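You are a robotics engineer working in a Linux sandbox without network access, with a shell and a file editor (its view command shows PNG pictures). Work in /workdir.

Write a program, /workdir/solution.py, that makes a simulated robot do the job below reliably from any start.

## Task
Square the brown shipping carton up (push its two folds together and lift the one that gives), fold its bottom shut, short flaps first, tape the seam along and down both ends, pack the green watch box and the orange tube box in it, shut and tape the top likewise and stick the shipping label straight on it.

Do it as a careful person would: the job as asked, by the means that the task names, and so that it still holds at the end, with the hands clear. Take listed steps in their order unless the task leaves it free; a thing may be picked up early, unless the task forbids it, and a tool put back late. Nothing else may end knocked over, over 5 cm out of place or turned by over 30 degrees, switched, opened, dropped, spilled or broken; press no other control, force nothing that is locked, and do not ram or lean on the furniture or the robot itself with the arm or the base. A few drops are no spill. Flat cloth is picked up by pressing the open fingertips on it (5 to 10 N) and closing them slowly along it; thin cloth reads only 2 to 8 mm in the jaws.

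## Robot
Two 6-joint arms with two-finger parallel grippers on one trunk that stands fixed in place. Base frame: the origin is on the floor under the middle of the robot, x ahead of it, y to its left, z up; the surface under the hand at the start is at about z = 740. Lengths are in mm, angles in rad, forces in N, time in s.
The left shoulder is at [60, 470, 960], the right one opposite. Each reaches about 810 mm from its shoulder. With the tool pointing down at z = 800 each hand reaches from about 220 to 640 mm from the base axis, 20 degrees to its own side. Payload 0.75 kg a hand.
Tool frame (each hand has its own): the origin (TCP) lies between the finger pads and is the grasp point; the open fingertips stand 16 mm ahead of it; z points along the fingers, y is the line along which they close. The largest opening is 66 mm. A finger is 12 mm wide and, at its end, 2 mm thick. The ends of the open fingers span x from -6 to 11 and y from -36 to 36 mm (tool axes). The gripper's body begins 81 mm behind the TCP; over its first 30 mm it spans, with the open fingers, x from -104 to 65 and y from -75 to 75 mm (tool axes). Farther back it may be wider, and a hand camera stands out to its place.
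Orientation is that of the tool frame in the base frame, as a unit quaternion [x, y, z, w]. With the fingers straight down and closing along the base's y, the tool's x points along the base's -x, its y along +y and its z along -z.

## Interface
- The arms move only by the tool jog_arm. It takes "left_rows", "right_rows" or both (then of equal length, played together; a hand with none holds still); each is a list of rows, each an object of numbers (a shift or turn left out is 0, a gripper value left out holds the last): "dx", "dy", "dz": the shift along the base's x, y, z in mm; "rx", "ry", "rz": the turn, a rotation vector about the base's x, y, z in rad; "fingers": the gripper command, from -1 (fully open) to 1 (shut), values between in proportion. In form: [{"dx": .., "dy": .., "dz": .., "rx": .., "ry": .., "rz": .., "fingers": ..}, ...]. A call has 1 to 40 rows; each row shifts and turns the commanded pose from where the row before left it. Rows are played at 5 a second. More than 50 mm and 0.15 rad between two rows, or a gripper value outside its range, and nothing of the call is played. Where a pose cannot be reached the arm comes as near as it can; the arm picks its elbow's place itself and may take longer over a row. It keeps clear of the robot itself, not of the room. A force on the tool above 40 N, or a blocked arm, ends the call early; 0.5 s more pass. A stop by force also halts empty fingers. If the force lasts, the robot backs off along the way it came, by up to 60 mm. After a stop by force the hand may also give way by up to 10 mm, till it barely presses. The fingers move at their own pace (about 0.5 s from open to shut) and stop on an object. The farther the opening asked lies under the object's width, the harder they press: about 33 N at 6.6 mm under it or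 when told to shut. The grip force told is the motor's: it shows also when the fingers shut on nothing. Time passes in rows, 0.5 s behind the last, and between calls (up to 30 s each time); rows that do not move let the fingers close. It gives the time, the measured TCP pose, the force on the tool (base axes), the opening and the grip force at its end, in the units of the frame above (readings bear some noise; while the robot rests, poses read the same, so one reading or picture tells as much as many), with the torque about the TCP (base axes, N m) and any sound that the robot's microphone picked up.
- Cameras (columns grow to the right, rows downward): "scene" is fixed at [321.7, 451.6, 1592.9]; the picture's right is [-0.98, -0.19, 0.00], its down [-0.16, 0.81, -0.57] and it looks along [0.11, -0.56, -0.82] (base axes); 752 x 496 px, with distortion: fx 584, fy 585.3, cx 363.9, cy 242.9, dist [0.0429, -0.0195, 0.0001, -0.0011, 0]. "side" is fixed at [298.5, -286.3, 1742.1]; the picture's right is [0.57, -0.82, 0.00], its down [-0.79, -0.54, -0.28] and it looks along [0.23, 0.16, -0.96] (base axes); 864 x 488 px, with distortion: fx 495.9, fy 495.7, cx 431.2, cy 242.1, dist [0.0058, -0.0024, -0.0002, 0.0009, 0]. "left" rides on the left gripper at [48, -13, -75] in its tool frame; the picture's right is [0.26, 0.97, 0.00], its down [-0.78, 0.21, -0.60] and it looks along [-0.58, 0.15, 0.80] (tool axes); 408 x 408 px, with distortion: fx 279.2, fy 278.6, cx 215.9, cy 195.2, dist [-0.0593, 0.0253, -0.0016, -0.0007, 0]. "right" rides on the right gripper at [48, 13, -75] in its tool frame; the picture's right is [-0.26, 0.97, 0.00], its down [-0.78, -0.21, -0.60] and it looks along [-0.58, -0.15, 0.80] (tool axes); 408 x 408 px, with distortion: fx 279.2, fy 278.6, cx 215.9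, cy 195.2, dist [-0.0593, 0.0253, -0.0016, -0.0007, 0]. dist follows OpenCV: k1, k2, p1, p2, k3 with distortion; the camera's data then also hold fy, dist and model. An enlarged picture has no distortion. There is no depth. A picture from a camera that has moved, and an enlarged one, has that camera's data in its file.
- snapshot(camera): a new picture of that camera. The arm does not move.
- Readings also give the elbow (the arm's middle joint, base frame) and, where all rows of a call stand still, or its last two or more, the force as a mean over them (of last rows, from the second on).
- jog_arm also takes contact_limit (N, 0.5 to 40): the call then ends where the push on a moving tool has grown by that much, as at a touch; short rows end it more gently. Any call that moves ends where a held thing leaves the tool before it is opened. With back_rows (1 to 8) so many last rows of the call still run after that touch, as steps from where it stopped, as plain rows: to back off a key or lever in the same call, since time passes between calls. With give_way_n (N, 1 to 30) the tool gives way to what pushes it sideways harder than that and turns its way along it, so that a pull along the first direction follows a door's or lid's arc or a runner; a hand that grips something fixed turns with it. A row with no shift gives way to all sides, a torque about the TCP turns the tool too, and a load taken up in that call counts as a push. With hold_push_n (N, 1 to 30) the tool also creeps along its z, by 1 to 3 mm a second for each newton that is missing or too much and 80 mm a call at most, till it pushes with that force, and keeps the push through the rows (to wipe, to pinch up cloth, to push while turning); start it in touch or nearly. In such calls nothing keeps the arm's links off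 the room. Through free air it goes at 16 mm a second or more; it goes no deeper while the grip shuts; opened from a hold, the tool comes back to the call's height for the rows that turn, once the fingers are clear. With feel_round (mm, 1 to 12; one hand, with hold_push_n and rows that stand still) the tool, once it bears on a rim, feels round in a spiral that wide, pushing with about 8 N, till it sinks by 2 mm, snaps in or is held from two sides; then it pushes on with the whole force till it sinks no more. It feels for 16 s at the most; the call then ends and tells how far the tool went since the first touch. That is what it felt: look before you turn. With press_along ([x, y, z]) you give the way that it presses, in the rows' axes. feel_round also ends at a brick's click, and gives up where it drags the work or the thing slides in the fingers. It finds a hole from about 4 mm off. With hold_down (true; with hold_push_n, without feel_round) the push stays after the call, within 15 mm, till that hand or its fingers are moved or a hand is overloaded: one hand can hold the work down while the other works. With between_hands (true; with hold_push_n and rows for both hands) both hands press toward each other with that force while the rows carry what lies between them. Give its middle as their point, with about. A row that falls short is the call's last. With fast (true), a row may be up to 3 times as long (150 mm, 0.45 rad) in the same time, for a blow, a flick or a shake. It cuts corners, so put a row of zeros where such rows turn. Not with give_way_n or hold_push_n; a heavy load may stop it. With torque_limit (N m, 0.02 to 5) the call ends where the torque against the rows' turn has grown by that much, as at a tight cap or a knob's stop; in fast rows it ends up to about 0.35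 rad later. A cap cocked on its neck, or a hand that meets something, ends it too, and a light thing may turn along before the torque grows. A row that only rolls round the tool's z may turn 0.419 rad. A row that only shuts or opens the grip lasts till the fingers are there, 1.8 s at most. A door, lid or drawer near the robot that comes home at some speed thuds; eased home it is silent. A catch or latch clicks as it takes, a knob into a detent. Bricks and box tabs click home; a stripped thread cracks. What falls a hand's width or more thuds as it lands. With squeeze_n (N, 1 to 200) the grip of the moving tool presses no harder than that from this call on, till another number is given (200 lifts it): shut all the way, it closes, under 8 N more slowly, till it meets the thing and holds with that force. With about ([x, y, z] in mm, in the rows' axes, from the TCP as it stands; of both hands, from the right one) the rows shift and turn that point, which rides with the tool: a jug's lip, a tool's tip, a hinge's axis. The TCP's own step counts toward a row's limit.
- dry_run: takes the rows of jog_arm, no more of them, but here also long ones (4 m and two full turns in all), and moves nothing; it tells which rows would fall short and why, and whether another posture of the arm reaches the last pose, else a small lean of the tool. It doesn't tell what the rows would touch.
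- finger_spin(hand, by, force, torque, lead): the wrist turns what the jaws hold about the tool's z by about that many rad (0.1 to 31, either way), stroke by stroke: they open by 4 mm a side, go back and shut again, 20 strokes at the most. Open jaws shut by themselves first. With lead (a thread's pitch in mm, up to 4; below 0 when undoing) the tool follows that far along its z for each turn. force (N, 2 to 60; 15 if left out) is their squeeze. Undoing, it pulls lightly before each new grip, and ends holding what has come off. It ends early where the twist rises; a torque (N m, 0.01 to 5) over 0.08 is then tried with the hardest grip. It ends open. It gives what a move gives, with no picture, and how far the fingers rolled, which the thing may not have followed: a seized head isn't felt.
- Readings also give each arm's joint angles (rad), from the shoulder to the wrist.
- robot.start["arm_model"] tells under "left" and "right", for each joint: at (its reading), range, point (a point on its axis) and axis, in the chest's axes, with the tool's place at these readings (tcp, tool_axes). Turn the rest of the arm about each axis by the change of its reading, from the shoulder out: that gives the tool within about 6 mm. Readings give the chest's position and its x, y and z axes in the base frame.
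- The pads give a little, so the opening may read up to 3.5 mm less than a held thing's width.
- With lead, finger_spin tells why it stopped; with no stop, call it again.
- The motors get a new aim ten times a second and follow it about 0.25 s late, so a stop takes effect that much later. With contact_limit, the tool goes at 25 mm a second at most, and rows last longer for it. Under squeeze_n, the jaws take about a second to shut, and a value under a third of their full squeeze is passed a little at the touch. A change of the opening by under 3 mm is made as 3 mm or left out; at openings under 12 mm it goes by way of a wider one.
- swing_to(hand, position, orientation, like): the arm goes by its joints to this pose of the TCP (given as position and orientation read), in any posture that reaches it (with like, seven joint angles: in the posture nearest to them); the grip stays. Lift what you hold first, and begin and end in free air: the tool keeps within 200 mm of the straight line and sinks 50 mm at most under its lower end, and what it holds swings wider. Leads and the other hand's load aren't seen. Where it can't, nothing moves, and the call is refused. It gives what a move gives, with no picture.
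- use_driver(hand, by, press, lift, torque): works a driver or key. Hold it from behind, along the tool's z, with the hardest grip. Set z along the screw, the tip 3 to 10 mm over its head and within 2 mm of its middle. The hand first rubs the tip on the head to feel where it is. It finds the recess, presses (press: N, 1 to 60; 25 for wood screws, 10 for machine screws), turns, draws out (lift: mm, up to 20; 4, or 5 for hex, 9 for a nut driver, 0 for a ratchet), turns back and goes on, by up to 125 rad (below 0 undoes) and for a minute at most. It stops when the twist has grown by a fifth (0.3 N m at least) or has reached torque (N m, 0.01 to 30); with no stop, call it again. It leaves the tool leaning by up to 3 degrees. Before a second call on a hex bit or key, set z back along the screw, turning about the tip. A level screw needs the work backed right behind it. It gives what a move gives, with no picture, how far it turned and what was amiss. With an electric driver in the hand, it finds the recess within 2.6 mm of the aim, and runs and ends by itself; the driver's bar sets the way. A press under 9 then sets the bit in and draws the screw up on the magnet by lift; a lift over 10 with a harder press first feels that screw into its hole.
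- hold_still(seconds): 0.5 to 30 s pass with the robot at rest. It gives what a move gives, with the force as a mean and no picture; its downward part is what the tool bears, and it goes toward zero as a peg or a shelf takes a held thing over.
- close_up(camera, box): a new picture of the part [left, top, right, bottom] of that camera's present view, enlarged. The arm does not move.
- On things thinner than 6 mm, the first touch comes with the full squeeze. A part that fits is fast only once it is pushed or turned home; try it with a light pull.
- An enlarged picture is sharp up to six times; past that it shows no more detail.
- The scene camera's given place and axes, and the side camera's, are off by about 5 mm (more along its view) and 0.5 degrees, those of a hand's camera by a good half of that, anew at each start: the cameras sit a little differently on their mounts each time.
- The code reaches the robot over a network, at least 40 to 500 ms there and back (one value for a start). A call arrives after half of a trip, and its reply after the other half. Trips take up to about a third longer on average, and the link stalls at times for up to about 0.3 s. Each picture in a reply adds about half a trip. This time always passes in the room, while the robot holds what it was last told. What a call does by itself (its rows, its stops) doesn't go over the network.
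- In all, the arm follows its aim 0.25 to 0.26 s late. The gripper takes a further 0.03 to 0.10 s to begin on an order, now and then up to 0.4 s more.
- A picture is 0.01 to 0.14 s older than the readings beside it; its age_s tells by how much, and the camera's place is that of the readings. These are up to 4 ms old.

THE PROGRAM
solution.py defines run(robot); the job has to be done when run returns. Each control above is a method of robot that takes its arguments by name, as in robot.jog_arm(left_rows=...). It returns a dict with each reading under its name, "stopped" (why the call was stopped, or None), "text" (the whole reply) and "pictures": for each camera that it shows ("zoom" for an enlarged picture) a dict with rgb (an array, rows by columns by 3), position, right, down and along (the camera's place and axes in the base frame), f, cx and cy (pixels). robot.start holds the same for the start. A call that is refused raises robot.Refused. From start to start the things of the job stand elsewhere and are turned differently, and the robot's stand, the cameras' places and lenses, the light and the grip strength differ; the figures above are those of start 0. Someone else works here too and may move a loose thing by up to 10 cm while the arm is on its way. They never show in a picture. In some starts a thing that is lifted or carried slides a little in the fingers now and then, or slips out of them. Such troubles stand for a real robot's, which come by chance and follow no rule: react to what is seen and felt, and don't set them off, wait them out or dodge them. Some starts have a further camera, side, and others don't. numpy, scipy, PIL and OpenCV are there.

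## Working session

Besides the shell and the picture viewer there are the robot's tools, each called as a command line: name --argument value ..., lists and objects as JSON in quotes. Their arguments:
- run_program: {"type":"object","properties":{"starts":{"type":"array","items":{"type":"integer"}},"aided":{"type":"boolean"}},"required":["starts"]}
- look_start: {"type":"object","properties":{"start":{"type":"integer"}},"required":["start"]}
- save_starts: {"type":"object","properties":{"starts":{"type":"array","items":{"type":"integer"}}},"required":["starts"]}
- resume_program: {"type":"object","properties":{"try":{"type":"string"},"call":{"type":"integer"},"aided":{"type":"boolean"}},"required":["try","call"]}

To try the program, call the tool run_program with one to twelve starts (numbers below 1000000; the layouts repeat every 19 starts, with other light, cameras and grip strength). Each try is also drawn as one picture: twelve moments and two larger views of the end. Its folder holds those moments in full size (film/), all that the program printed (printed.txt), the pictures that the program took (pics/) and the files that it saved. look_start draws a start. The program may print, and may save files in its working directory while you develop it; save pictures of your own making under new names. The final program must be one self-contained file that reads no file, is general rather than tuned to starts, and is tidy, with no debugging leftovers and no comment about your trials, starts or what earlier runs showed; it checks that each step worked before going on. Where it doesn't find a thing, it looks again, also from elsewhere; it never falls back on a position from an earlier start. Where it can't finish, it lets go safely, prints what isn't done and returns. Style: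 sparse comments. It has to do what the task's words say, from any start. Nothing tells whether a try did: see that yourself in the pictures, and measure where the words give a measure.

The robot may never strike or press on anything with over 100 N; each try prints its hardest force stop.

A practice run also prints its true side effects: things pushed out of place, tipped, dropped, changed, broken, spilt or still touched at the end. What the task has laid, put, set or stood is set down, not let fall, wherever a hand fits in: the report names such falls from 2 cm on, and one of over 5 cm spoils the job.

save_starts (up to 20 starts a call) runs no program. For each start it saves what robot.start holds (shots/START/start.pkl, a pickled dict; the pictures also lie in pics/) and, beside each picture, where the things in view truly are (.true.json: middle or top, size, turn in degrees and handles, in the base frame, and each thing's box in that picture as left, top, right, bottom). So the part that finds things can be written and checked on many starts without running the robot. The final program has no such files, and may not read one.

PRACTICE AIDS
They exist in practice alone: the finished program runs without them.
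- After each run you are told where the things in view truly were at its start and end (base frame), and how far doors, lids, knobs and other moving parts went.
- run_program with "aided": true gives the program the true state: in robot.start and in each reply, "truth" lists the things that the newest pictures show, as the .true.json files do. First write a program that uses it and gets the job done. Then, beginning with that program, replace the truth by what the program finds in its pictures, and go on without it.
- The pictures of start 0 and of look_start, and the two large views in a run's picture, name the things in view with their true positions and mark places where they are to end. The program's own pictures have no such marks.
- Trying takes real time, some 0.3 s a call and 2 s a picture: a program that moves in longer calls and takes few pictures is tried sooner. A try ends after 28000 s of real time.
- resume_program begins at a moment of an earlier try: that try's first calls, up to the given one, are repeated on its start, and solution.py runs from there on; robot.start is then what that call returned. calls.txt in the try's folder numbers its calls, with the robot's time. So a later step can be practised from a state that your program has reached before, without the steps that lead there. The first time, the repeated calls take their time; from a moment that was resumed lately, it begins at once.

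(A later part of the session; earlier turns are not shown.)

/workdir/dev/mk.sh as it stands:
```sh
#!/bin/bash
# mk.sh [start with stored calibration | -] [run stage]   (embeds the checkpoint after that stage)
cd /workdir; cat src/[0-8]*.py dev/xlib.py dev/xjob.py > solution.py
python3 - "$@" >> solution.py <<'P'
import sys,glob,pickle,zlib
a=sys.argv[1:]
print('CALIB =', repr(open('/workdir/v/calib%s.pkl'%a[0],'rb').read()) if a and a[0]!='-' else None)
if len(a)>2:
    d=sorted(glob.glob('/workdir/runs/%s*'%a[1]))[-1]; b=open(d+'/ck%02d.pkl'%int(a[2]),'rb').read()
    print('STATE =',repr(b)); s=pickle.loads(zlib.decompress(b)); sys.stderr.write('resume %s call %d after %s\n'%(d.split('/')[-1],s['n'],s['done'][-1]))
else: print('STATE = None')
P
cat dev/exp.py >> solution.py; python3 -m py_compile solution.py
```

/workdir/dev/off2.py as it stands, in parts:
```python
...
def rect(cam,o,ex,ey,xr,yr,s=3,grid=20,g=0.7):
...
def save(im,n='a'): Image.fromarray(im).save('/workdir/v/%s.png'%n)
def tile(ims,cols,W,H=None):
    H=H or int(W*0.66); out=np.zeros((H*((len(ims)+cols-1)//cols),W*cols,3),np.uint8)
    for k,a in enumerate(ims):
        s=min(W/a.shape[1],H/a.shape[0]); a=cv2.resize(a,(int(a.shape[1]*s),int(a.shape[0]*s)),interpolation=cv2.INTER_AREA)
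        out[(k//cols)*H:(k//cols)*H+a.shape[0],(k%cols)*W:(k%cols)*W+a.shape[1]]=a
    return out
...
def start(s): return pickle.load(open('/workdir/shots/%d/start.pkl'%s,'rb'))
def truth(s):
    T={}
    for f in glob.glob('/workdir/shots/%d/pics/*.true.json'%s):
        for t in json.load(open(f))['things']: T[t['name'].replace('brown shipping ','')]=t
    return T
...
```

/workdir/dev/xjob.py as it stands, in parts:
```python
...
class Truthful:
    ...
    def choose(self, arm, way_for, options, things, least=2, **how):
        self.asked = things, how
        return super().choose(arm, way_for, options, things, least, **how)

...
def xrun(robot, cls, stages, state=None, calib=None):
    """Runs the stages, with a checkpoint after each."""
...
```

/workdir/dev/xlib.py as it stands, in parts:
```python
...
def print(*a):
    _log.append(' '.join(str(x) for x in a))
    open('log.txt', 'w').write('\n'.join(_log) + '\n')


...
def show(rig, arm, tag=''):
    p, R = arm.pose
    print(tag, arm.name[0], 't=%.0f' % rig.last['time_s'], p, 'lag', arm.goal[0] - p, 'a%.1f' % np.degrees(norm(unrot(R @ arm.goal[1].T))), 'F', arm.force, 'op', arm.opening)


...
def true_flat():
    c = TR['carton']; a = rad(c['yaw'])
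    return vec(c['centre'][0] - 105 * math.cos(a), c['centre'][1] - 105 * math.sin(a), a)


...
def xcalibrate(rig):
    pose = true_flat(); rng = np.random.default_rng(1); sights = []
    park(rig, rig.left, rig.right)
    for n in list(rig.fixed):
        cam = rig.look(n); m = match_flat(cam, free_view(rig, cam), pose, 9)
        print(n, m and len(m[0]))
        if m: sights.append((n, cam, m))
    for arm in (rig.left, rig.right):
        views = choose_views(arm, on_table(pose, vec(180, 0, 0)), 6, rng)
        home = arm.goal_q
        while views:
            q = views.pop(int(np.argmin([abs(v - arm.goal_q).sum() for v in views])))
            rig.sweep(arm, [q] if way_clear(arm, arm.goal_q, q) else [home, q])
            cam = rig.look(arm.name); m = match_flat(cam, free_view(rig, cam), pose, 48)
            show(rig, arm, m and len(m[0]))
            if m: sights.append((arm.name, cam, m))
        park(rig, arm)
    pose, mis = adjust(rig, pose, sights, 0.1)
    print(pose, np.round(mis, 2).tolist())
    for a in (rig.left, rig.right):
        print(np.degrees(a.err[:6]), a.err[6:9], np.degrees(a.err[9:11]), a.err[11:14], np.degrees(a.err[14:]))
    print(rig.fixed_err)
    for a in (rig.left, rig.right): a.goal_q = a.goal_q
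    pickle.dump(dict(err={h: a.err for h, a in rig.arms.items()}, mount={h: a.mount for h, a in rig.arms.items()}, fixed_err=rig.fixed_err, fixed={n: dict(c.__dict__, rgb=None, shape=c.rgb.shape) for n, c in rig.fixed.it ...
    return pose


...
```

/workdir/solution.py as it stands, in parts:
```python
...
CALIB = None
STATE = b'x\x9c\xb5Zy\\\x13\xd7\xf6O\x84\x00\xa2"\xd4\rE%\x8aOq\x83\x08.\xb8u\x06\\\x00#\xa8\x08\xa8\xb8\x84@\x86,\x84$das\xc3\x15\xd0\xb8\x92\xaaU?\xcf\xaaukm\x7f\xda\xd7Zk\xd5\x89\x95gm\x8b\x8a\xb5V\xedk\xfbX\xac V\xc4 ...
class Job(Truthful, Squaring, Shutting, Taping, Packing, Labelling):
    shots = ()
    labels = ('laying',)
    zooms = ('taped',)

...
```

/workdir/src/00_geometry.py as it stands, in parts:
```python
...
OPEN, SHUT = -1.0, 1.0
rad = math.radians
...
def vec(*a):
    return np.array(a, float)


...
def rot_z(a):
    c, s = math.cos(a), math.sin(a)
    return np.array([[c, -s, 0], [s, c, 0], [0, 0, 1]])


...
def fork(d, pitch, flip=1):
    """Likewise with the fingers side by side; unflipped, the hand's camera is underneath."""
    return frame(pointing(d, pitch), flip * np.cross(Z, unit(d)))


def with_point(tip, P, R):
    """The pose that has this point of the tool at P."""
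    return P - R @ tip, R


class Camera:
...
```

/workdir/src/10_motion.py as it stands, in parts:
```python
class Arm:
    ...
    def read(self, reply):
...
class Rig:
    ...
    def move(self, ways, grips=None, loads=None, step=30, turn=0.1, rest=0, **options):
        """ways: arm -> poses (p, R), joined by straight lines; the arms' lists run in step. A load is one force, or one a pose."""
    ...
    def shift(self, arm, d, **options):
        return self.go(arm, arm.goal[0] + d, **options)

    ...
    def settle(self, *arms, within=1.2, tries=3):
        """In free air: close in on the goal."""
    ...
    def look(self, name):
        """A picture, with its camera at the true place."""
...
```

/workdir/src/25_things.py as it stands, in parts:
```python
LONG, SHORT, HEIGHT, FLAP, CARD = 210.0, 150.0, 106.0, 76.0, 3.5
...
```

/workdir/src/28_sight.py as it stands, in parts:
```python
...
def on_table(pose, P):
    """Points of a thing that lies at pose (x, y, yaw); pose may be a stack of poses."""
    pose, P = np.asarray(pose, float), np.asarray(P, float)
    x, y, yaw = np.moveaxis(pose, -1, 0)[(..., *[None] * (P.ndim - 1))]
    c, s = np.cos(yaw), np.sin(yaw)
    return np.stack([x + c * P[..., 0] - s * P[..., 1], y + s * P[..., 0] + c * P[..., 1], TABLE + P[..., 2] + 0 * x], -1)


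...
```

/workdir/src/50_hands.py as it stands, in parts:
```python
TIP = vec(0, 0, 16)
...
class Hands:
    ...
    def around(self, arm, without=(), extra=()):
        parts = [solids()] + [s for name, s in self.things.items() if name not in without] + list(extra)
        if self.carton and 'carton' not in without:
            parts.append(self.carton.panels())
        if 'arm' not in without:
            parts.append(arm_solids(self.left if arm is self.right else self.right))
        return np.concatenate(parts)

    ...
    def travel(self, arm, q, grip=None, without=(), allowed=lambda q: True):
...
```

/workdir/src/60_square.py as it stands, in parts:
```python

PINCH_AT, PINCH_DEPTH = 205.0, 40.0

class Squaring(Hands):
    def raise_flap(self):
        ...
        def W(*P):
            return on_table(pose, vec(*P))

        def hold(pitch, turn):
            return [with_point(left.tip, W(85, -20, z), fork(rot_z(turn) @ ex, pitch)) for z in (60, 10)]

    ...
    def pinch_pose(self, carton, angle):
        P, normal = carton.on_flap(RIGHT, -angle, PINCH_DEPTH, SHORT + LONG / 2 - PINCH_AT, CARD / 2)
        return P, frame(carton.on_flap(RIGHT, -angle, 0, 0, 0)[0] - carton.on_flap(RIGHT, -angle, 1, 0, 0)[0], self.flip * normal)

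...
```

View /workdir/v/a.png

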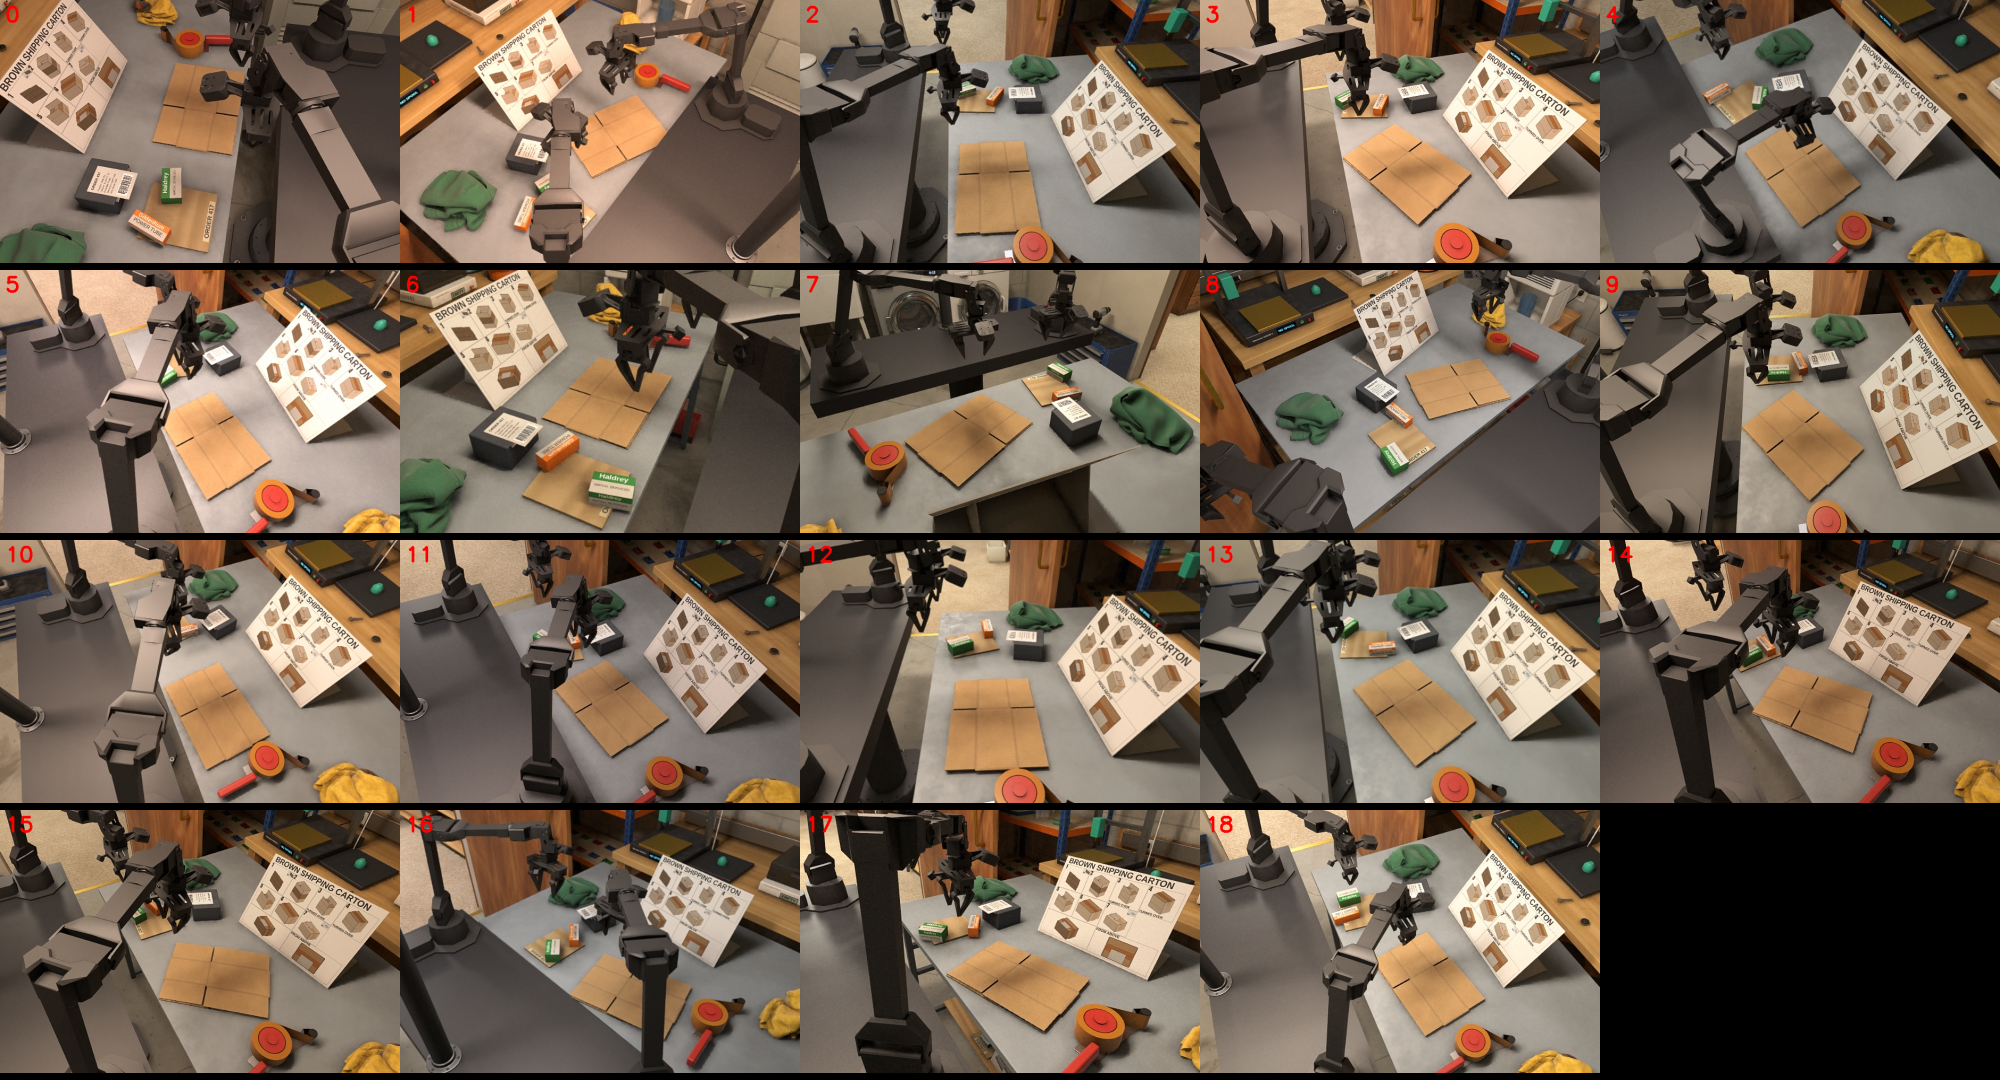

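save_starts --starts '[19,20,21,22,23,24,25,26,27,28,29,30,31,32,33,34,35,36,37]'

```text
shots/19: start.pkl, pics/000_scene.true.json, pics/000_right.true.json, pics/000_left.true.json, pics/000_side.true.json
shots/20: start.pkl, pics/000_scene.true.json, pics/000_right.true.json, pics/000_left.true.json, pics/000_side.true.json
shots/21: start.pkl, pics/000_scene.true.json, pics/000_right.true.json, pics/000_left.true.json, pics/000_side.true.json
shots/22: start.pkl, pics/000_scene.true.json, pics/000_right.true.json, pics/000_left.true.json, pics/000_side.true.json
shots/23: start.pkl, pics/000_scene.true.json, pics/000_right.true.json, pics/000_left.true.json, pics/000_side.true.json
shots/24: start.pkl, pics/000_scene.true.json, pics/000_right.true.json, pics/000_left.true.json, pics/000_side.true.json
shots/25: start.pkl, pics/000_scene.true.json, pics/000_right.true.json, pics/000_left.true.json, pics/000_side.true.json
shots/26: start.pkl, pics/000_scene.true.json, pics/000_right.true.json, pics/000_left.true.json, pics/000_side.true.json
shots/27: start.pkl, pics/000_scene.true.json, pics/000_right.true.json, pics/000_left.true.json, pics/000_side.true.json
shots/28: start.pkl, pics/000_scene.true.json, pics/000_right.true.json, pics/000_left.true.json, pics/000_side.true.json
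shots/29: start.pkl, pics/000_scene.true.json, pics/000_right.true.json, pics/000_left.true.json, pics/000_side.true.json
shots/30: start.pkl, pics/000_scene.true.json, pics/000_right.true.json, pics/000_left.true.json, pics/000_side.true.json
shots/31: start.pkl, pics/000_scene.true.json, pics/000_right.true.json, pics/000_left.true.json, pics/000_side.true.json
shots/32: start.pkl, pics/000_scene.true.json, pics/000_right.true.json, pics/000_left.true.json, pics/000_side.true.json
shots/33: start.pkl, pics/000_scene.true.json, pics/000_right.true.json, pics/000_left.true.json, pics/000_side.true.json
shots/34: start.pkl, pics/000_scene.true.json, pics/000_right.true.json, pics/000_left.true.json, pics/000_side.true.json
shots/35: start.pkl, pics/000_scene.true.json, pics/000_right.true.json, pics/000_left.true.json, pics/000_side.true.json
shots/36: start.pkl, pics/000_scene.true.json, pics/000_right.true.json, pics/000_left.true.json, pics/000_side.true.json
shots/37: start.pkl, pics/000_scene.true.json, pics/000_right.true.json, pics/000_left.true.json, pics/000_side.true.json
```

```bash
cd /workdir; cat > /tmp/a.py <<'E'
exec(open('/workdir/dev/off2.py').read())
for s in range(19,38):
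    st=start(s); T=truth(s); P=st['pictures']
    c=T.get('carton')
    print(s, 'cam',np.round(P['scene']['position']).astype(int),'f%.0f'%P['scene']['f'], 'side' in P and np.round(P['side']['position']).astype(int), 'flat', c and (np.round(vec(*c['centre'][:2])+75*rot_z(rad(c['yaw']))[:2,0]).astype(int), c['yaw']), np.round(st['left_position']), np.round(st['right_position']))
E
python3 /tmp/a.py; nproc; free -g | head -2
```

```text
19 cam [ 206 -600 1560] f464 [ 332   45 1766] flat (array([ 430, -223]), -90.0) [ 328.  132. 1043.] [ 315. -161. 1080.]
20 cam [ 146 -707 1431] f494 [ 210  169 1755] flat None [402. 235. 988.] [ 276.  -82. 1069.]
21 cam [ 331 -730 1506] f491 [ 291  144 1788] flat (array([ 448, -229]), -93.0) [ 261.  125. 1072.] [ 333. -115. 1033.]
22 cam [ 225 -835 1408] f517 [ 198  -24 1763] flat (array([ 483, -247]), -62.0) [ 343.   80. 1014.] [ 431. -272. 1009.]
23 cam [-529  580 2027] f678 [ 138   61 1722] flat (array([ 391, -350]), -83.0) [287.   3. 948.] [ 330. -341. 1006.]
24 cam [ 116 -644 1466] f468 [ 409 -122 1782] flat (array([ 387, -201]), -83.0) [336. 108. 991.] [ 275.  -88. 1077.]
25 cam [ 318 -665 1510] f555 [ 292  260 1747] flat (array([ 483, -113]), -92.0) [404. 254. 993.] [ 332. -118. 1016.]
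26 cam [ 328  700 1536] f622 [ 250  159 1834] flat (array([ 449, -151]), -68.0) [ 316.  158. 1052.] [343. -75. 981.]
27 cam [ 323 -844 1501] f520 [  70 -229 1758] flat (array([ 436, -278]), 68.0) [ 352.    7. 1002.] [ 397. -339. 1053.]
28 cam [ 154 -714 1450] f644 [ 252 -181 1756] flat (array([ 445, -186]), -52.0) [ 328.  130. 1035.] [ 369. -194. 1029.]
29 cam [ 275 -767 1368] f514 [ 287 -232 1777] flat (array([ 391, -171]), -85.0) [ 319.  153. 1022.] [ 280.  -71. 1049.]
30 cam [ 889  340 1495] f609 [ 244 -404 1742] flat (array([ 404, -204]), -81.0) [ 338.  101. 1047.] [ 328. -129. 1006.]
31 cam [ 312 -799 1379] f514 [ 545 -115 1809] flat (array([ 491, -230]), -93.0) [ 328.  130. 1057.] [ 330. -124. 1017.]
32 cam [ 178 -752 1427] f531 [ 269   95 1799] flat (array([ 470, -179]), -68.0) [ 272.   97. 1067.] [ 386. -157.  985.]
33 cam [ 351 -654 1603] f479 [ 584   -4 1754] flat (array([ 474, -237]), -57.0) [ 280.   71. 1052.] [ 361. -208. 1026.]
34 cam [ 452 -839 1475] f516 [ 325 -251 1816] flat (array([ 505, -248]), -41.0) [ 337.  106. 1037.] [ 314. -162. 1045.]
35 cam [ 304  713 1362] f632 [ 312   68 1781] flat (array([ 394, -145]), -76.0) [ 423.  275. 1031.] [ 329. -127. 1027.]
36 cam [ 380 -806 1483] f525 [ 581 -208 1795] flat (array([ 468, -215]), -72.0) [ 333.  119. 1045.] [ 317. -156. 1055.]
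37 cam [  79 -766 1912] f678 [ 277 -155 1814] flat (array([ 467, -217]), -82.0) [334. 115. 991.] [ 329. -127. 1015.]
2
               total        used        free      shared  buff/cache   available
Mem:               3           0           3           0           0           3
```

```bash
cd /workdir
python3 - <<'E'
import re
p='src/60_square.py'; s=open(p).read()
s=s.replace("PINCH_AT, PINCH_DEPTH = 205.0, 40.0","PINCH_AT, PINCH_DEPTH = 25.0, 40.0").replace("W(85, -20, z)","W(-95, -20, z)").replace("W(228,","W(48,").replace("SHORT + LONG / 2 - PINCH_AT","SHORT / 2 - PINCH_AT")
open(p,'w').write(s)
p='dev/xlib.py'; s=open(p).read()
s=s.replace("c['centre'][0] - 105 * math.cos(a), c['centre'][1] - 105 * math.sin(a)","c['centre'][0] + 75 * math.cos(a), c['centre'][1] + 75 * math.sin(a)").replace("vec(180, 0, 0)","vec(0, 0, 0)")
open(p,'w').write(s)
E
cp dev/exp.py dev/exp_052.py
cat > dev/exp.py <<'E'
class Job(Truthful, Squaring):
    def twist(self, x, turn, radius, loops, force=8):
        rig, arm = self.rig, self.right
        self.flat = true_flat(); arm.tip = TIP; f0 = self.flat
        P = on_table(self.flat, vec(x, 0, 12))
        def stroke(h, flip):
            return [with_point(TIP, P + up * Z, fork(rot_z(h + t * rad(turn))[:, 0], 90, flip)) for up, t in ((60, 0), (0, 0), (0, 1))]
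        (h, flip), way, q = self.choose(arm, stroke, [(self.flat[2] + k * math.pi / 2, 1) for k in range(4)], self.around(arm, ('table',)), opening=66)
        self.travel(arm, q, OPEN)
        rig.move({arm: [(way[1][0] + 8 * Z, None)]}); rig.settle(arm)
        rig.move({arm: way[1:2]}, loads={arm: -force * Z}, rest=2)
        ts = np.linspace(0, 1, 10 * max(loops, 1) + 1)
        rig.move({arm: [with_point(TIP, P + radius * (rot_z(2 * math.pi * loops * t)[:, 0] - X), fork(rot_z(h + t * rad(turn))[:, 0], 90)) for t in ts]}, step=14)
        show(rig, arm, 'end')
        p, R = arm.pose; rig.move({arm: [(p + 5 * Z, R)]}, loads={arm: 0 * Z}, step=2); rig.shift(arm, 60 * Z)
        rig.look('side'); d = true_flat() - f0
        print('twist', x, turn, radius, loops, force, '->', d[:2], np.degrees(d[2]))


STAGES = ['see_things', 'twist(0, 20, 0, 0)', 'twist(0, -20, 15, 1)', 'twist(-30, 20, 20, 2)', 'twist(40, -20, 20, 2, 5)', 'twist(0, 20, 20, 1, 14)']


def run(robot):
    xrun(robot, Job, STAGES, STATE, CALIB)
E
dev/mk.sh 0
```

```text
(no output)
```

run_program --starts '[0]' --aided true

```text
start 0: the program ran to its end; ended at 61 s after 46 calls; force stops 0; side effects: none; picture: runs/054_start0/film.png
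truly, at the start (base frame, mm): brown shipping carton middle [430.0, -148.0, 742.0], turned -90.0 degrees; green watch box middle [455.0, 100.0, 770.0], turned -77.0 degrees; brown shipping carton inside top [383.0, -148.0, 818.0], turned -90.0 degrees; orange tube box middle [483.0, 223.0, 768.0], turned 162.0 degrees; shipping label middle [604.0, 140.0, 815.0], turned -90.0 degrees; brown shipping carton left bottom flap middle [343.0, -118.0, 748.0], turned to 0.0 degrees (shut 90.0, open 0.0); brown shipping carton front bottom flap middle [339.0, -148.0, 742.0], turned to 0.0 degrees (shut 90.0, open 0.0); brown shipping carton left wall middle [430.0, -118.0, 748.0], turned to 2.0 degrees (shut 90.0, open 0.0); brown shipping carton back bottom flap middle [340.0, -298.0, 751.0], turned to 0.0 degrees (shut 90.0, open 0.0); order board middle [420.0, 170.0, 744.0], turned -90.0 degrees; brown shipping carton back wall middle [431.0, -298.0, 751.0], turned to 178.0 degrees (shut 90.0, open 0.0); brown shipping carton left top flap middle [517.0, -117.0, 748.0], turned to 0.0 degrees (shut 90.0, open 0.0); brown shipping carton front top flap middle [522.0, -147.0, 742.0], turned to 0.0 degrees (shut 90.0, open 0.0); brown shipping carton back top flap middle [523.0, -297.0, 751.0], turned to 0.0 degrees (shut 90.0, open 0.0)
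truly, at the end (base frame, mm): brown shipping carton middle [440.0, -162.0, 742.0], turned -83.0 degrees; green watch box middle [455.0, 100.0, 770.0], turned -77.0 degrees; brown shipping carton inside top [394.0, -168.0, 818.0], turned -83.0 degrees; orange tube box middle [483.0, 223.0, 768.0], turned 162.0 degrees; shipping label middle [604.0, 140.0, 815.0], turned -90.0 degrees; brown shipping carton back wall middle [460.0, -310.0, 751.0], turned to 178.0 degrees (shut 90.0, open 0.0); brown shipping carton left wall middle [437.0, -132.0, 748.0], turned to 2.0 degrees (shut 90.0, open 0.0); brown shipping carton back bottom flap middle [369.0, -322.0, 751.0], turned to 0.0 degrees (shut 90.0, open 0.0); brown shipping carton back top flap middle [550.0, -298.0, 751.0], turned to 0.0 degrees (shut 90.0, open 0.0); brown shipping carton front bottom flap middle [350.0, -173.0, 742.0], turned to 0.0 degrees (shut 90.0, open 0.0); brown shipping carton front top flap middle [531.0, -150.0, 742.0], turned to 0.0 degrees (shut 90.0, open 0.0); brown shipping carton left bottom flap middle [350.0, -143.0, 748.0], turned to 0.0 degrees (shut 90.0, open 0.0); brown shipping carton left top flap middle [523.0, -120.0, 748.0], turned to 0.0 degrees (shut 90.0, open 0.0); red tape gun middle [495.0, -510.0, 769.0], turned 10.0 degrees; order board middle [420.0, 170.0, 744.0], turned -90.0 degrees; carton leaflet middle [845.0, -170.0, 873.0], turned -90.0 degrees
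truly, parts that move: brown shipping carton left bottom flap turns from 90 (shut) to 0 (open) degrees: 0 at the start, 0 to 0 on the way, 0 at the end; brown shipping carton front bottom flap turns from 90 (shut) to 0 (open) degrees: 0 at the start, 0 to 0 on the way, 0 at the end; brown shipping carton left wall turns from 90 (shut) to 0 (open) degrees: 2 at the start, 2 to 2 on the way, 2 at the end; brown shipping carton back bottom flap turns from 90 (shut) to 0 (open) degrees: 0 at the start, 0 to 0 on the way, 0 at the end; brown shipping carton back wall turns from 90 (shut) to 0 (open) degrees: 178 at the start, 178 to 178 on the way, 178 at the end; brown shipping carton left top flap turns from 90 (shut) to 0 (open) degrees: 0 at the start, 0 to 0 on the way, 0 at the end; brown shipping carton front top flap turns from 90 (shut) to 0 (open) degrees: 0 at the start, 0 to 0 on the way, 0 at the end; brown shipping carton back top flap turns from 90 (shut) to 0 (open) degrees: 0 at the start, 0 to 0 on the way, 0 at the end
```

```bash
cd /workdir; dev/lg | cut -c1-200
```

```text
== 0 see_things t=0 calls 0
== 1 twist(0, 20, 0, 0) t=0 calls 2
  choose right stroke room 20.0 (np.float64(-1.5707963267948966), 1) [ 0.6   0.5   1.67 -0.02  0.96  2.09]
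end r t=12 [ 429.36 -222.97  768.8 ] lag [ 0.64 -0.03 -0.8 ] a0.7 F [-5.  -3.2  9.1] op 65.5
twist 0 20 0 0 8 -> [-0.69 -0.99] 1.0000000000000013
== 2 twist(0, -20, 15, 1) t=14 calls 12
  choose right stroke room 20.0 (np.float64(-1.5533430342749532), 1) [ 0.6   0.49  1.67 -0.02  0.96  2.07]
end r t=21 [ 427.35 -224.82  768.82] lag [ 1.96  0.83 -0.82] a0.5 F [-7.7 -5.1 13.9] op 65.5
twist 0 -20 15 1 8 -> [-0.85  2.27] -6.000000000000009
== 3 twist(-30, 20, 20, 2) t=24 calls 19
  choose right stroke room 20.0 (np.float64(-1.6580627893946132), 1) [ 0.66  0.55  1.57 -0.02  1.01  2.23]
end r t=35 [ 429.98 -195.13  768.57] lag [ 1.1   3.31 -0.57] a0.5 F [-5.8 -5.9 11.7] op 65.9
twist -30 20 20 2 8 -> [ 7.56 -7.15] 15.000000000000009
== 4 twist(40, -20, 20, 2, 5) t=37 calls 29
  choose right stroke room 20.0 (np.float64(-1.3962634015954636), 1) [ 0.5   0.47  1.72 -0.02  0.94  1.81]
end r t=46 [ 444.14 -273.33  768.59] lag [-1.17  5.07 -0.59] a0.3 F [-7.5 -5.2 13.1] op 65.9
twist 40 -20 20 2 5 -> [14.24 -3.22] -19.0
== 5 twist(0, 20, 20, 1, 14) t=49 calls 36
  choose right stroke room 20.0 (np.float64(-1.7278759594743862), 1) [ 0.56  0.53  1.61 -0.02  0.99  2.2 ]
end r t=58 [ 449.14 -234.72  768.56] lag [ 1.12  2.64 -0.56] a0.8 F [-9.4 -5.3 16.8] op 65.1
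twist 0 20 20 1 14 -> [-1.13 -4.36] 15.999999999999996
```

```bash
cd /workdir
cat > /tmp/a.py <<'E'
exec(open('/workdir/dev/off2.py').read())
for s in range(19):
    T=truth(s+19); T.update(truth(s))
    f=lambda n:(np.round(T[n]['centre']).astype(int).tolist(), round(T[n]['yaw'])) if n in T else None
    print(s,*[f(n) for n in ('green watch box','orange tube box','order board','shipping label','red tape gun','carton leaflet')])
    if 'carton leaflet' in T: L=T['carton leaflet']
print(L)
st=start(2); cam=Camera(st['pictures']['scene']); cam2=Camera(start(18)['pictures']['side']);cam3=Camera(start(4)['pictures']['side'])
save(tile([rect(c,(0,0,740),X,Y,(120,1000),(-700,500),0.6,100) for c in (cam,cam2,cam3)],3,530,720))
E
python3 /tmp/a.py
```

```text
0 ([455, 100, 770], -77) ([483, 223, 768], 162) ([420, 170, 744], -90) ([604, 140, 815], -90) None None
1 ([409, 146, 770], 73) ([402, 275, 768], 111) ([319, 205, 744], -93) ([526, 94, 815], -68) ([381, -522, 769], 3) None
2 ([367, 266, 770], 20) ([503, 209, 768], -124) ([409, 217, 744], -99) ([614, 163, 815], -96) None None
3 ([355, 156, 770], 29) ([484, 79, 768], -121) ([425, 120, 744], -106) ([621, 72, 815], -90) None None
4 ([401, -6, 770], -123) ([261, 107, 764], 10) ([336, 26, 744], -78) ([517, -24, 815], -107) ([386, -651, 769], 12) None
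5 ([333, 130, 768], -163) ([468, 262, 768], -81) ([396, 208, 744], -105) ([575, 116, 815], -83) None None
6 ([337, 223, 770], -167) ([499, 169, 768], 73) ([420, 220, 744], -90) ([604, 190, 815], -90) None None
7 ([308, 314, 770], 12) ([452, 242, 768], 82) ([357, 230, 744], -97) ([563, 163, 815], -91) ([435, -445, 769], 17) None
8 ([324, 153, 770], -9) ([456, 17, 768], -176) ([377, 75, 744], -92) ([566, 10, 815], -83) ([460, -629, 769], 3) ([811, -279, 873], -79)
9 ([382, 108, 770], 179) ([473, 160, 768], -76) ([381, 152, 744], -88) ([566, 126, 815], -82) None None
10 ([329, 306, 770], -102) ([430, 216, 768], -2) ([374, 269, 744], -81) ([558, 194, 815], -77) None None
11 ([315, 183, 770], 113) ([426, 151, 768], -100) ([346, 137, 744], -103) ([511, 82, 815], -87) None None
12 ([389, 143, 770], -154) ([503, 274, 768], 94) ([433, 194, 744], -75) ([628, 120, 815], -103) None None
13 ([314, 256, 770], -141) ([431, 96, 768], -7) ([370, 163, 744], -103) ([568, 120, 815], -80) None None
14 ([378, 88, 770], -172) ([463, 112, 768], -89) ([408, 125, 744], -88) ([626, 95, 815], -91) None None
15 ([367, 175, 770], -79) ([455, 186, 768], 100) ([437, 116, 744], -95) ([617, 81, 815], -115) None None
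16 ([322, 195, 770], 47) ([447, 209, 768], 47) ([361, 232, 744], -90) ([577, 234, 815], -104) ([440, -417, 769], 7) None
17 ([343, 135, 770], -46) ([496, 104, 768], -124) ([420, 170, 744], -90) ([601, 123, 815], -88) None None
18 ([334, 257, 770], 177) ([292, 169, 768], 179) ([370, 181, 744], -96) ([570, 149, 815], -103) None None
{'name': 'carton leaflet', 'centre': [811.0, -279.0, 873.0], 'size': [420.0, 193.0, 265.0], 'yaw': -79.0, 'tilt': 0, 'foot_top_z': [740.0, 1005.0]}
```

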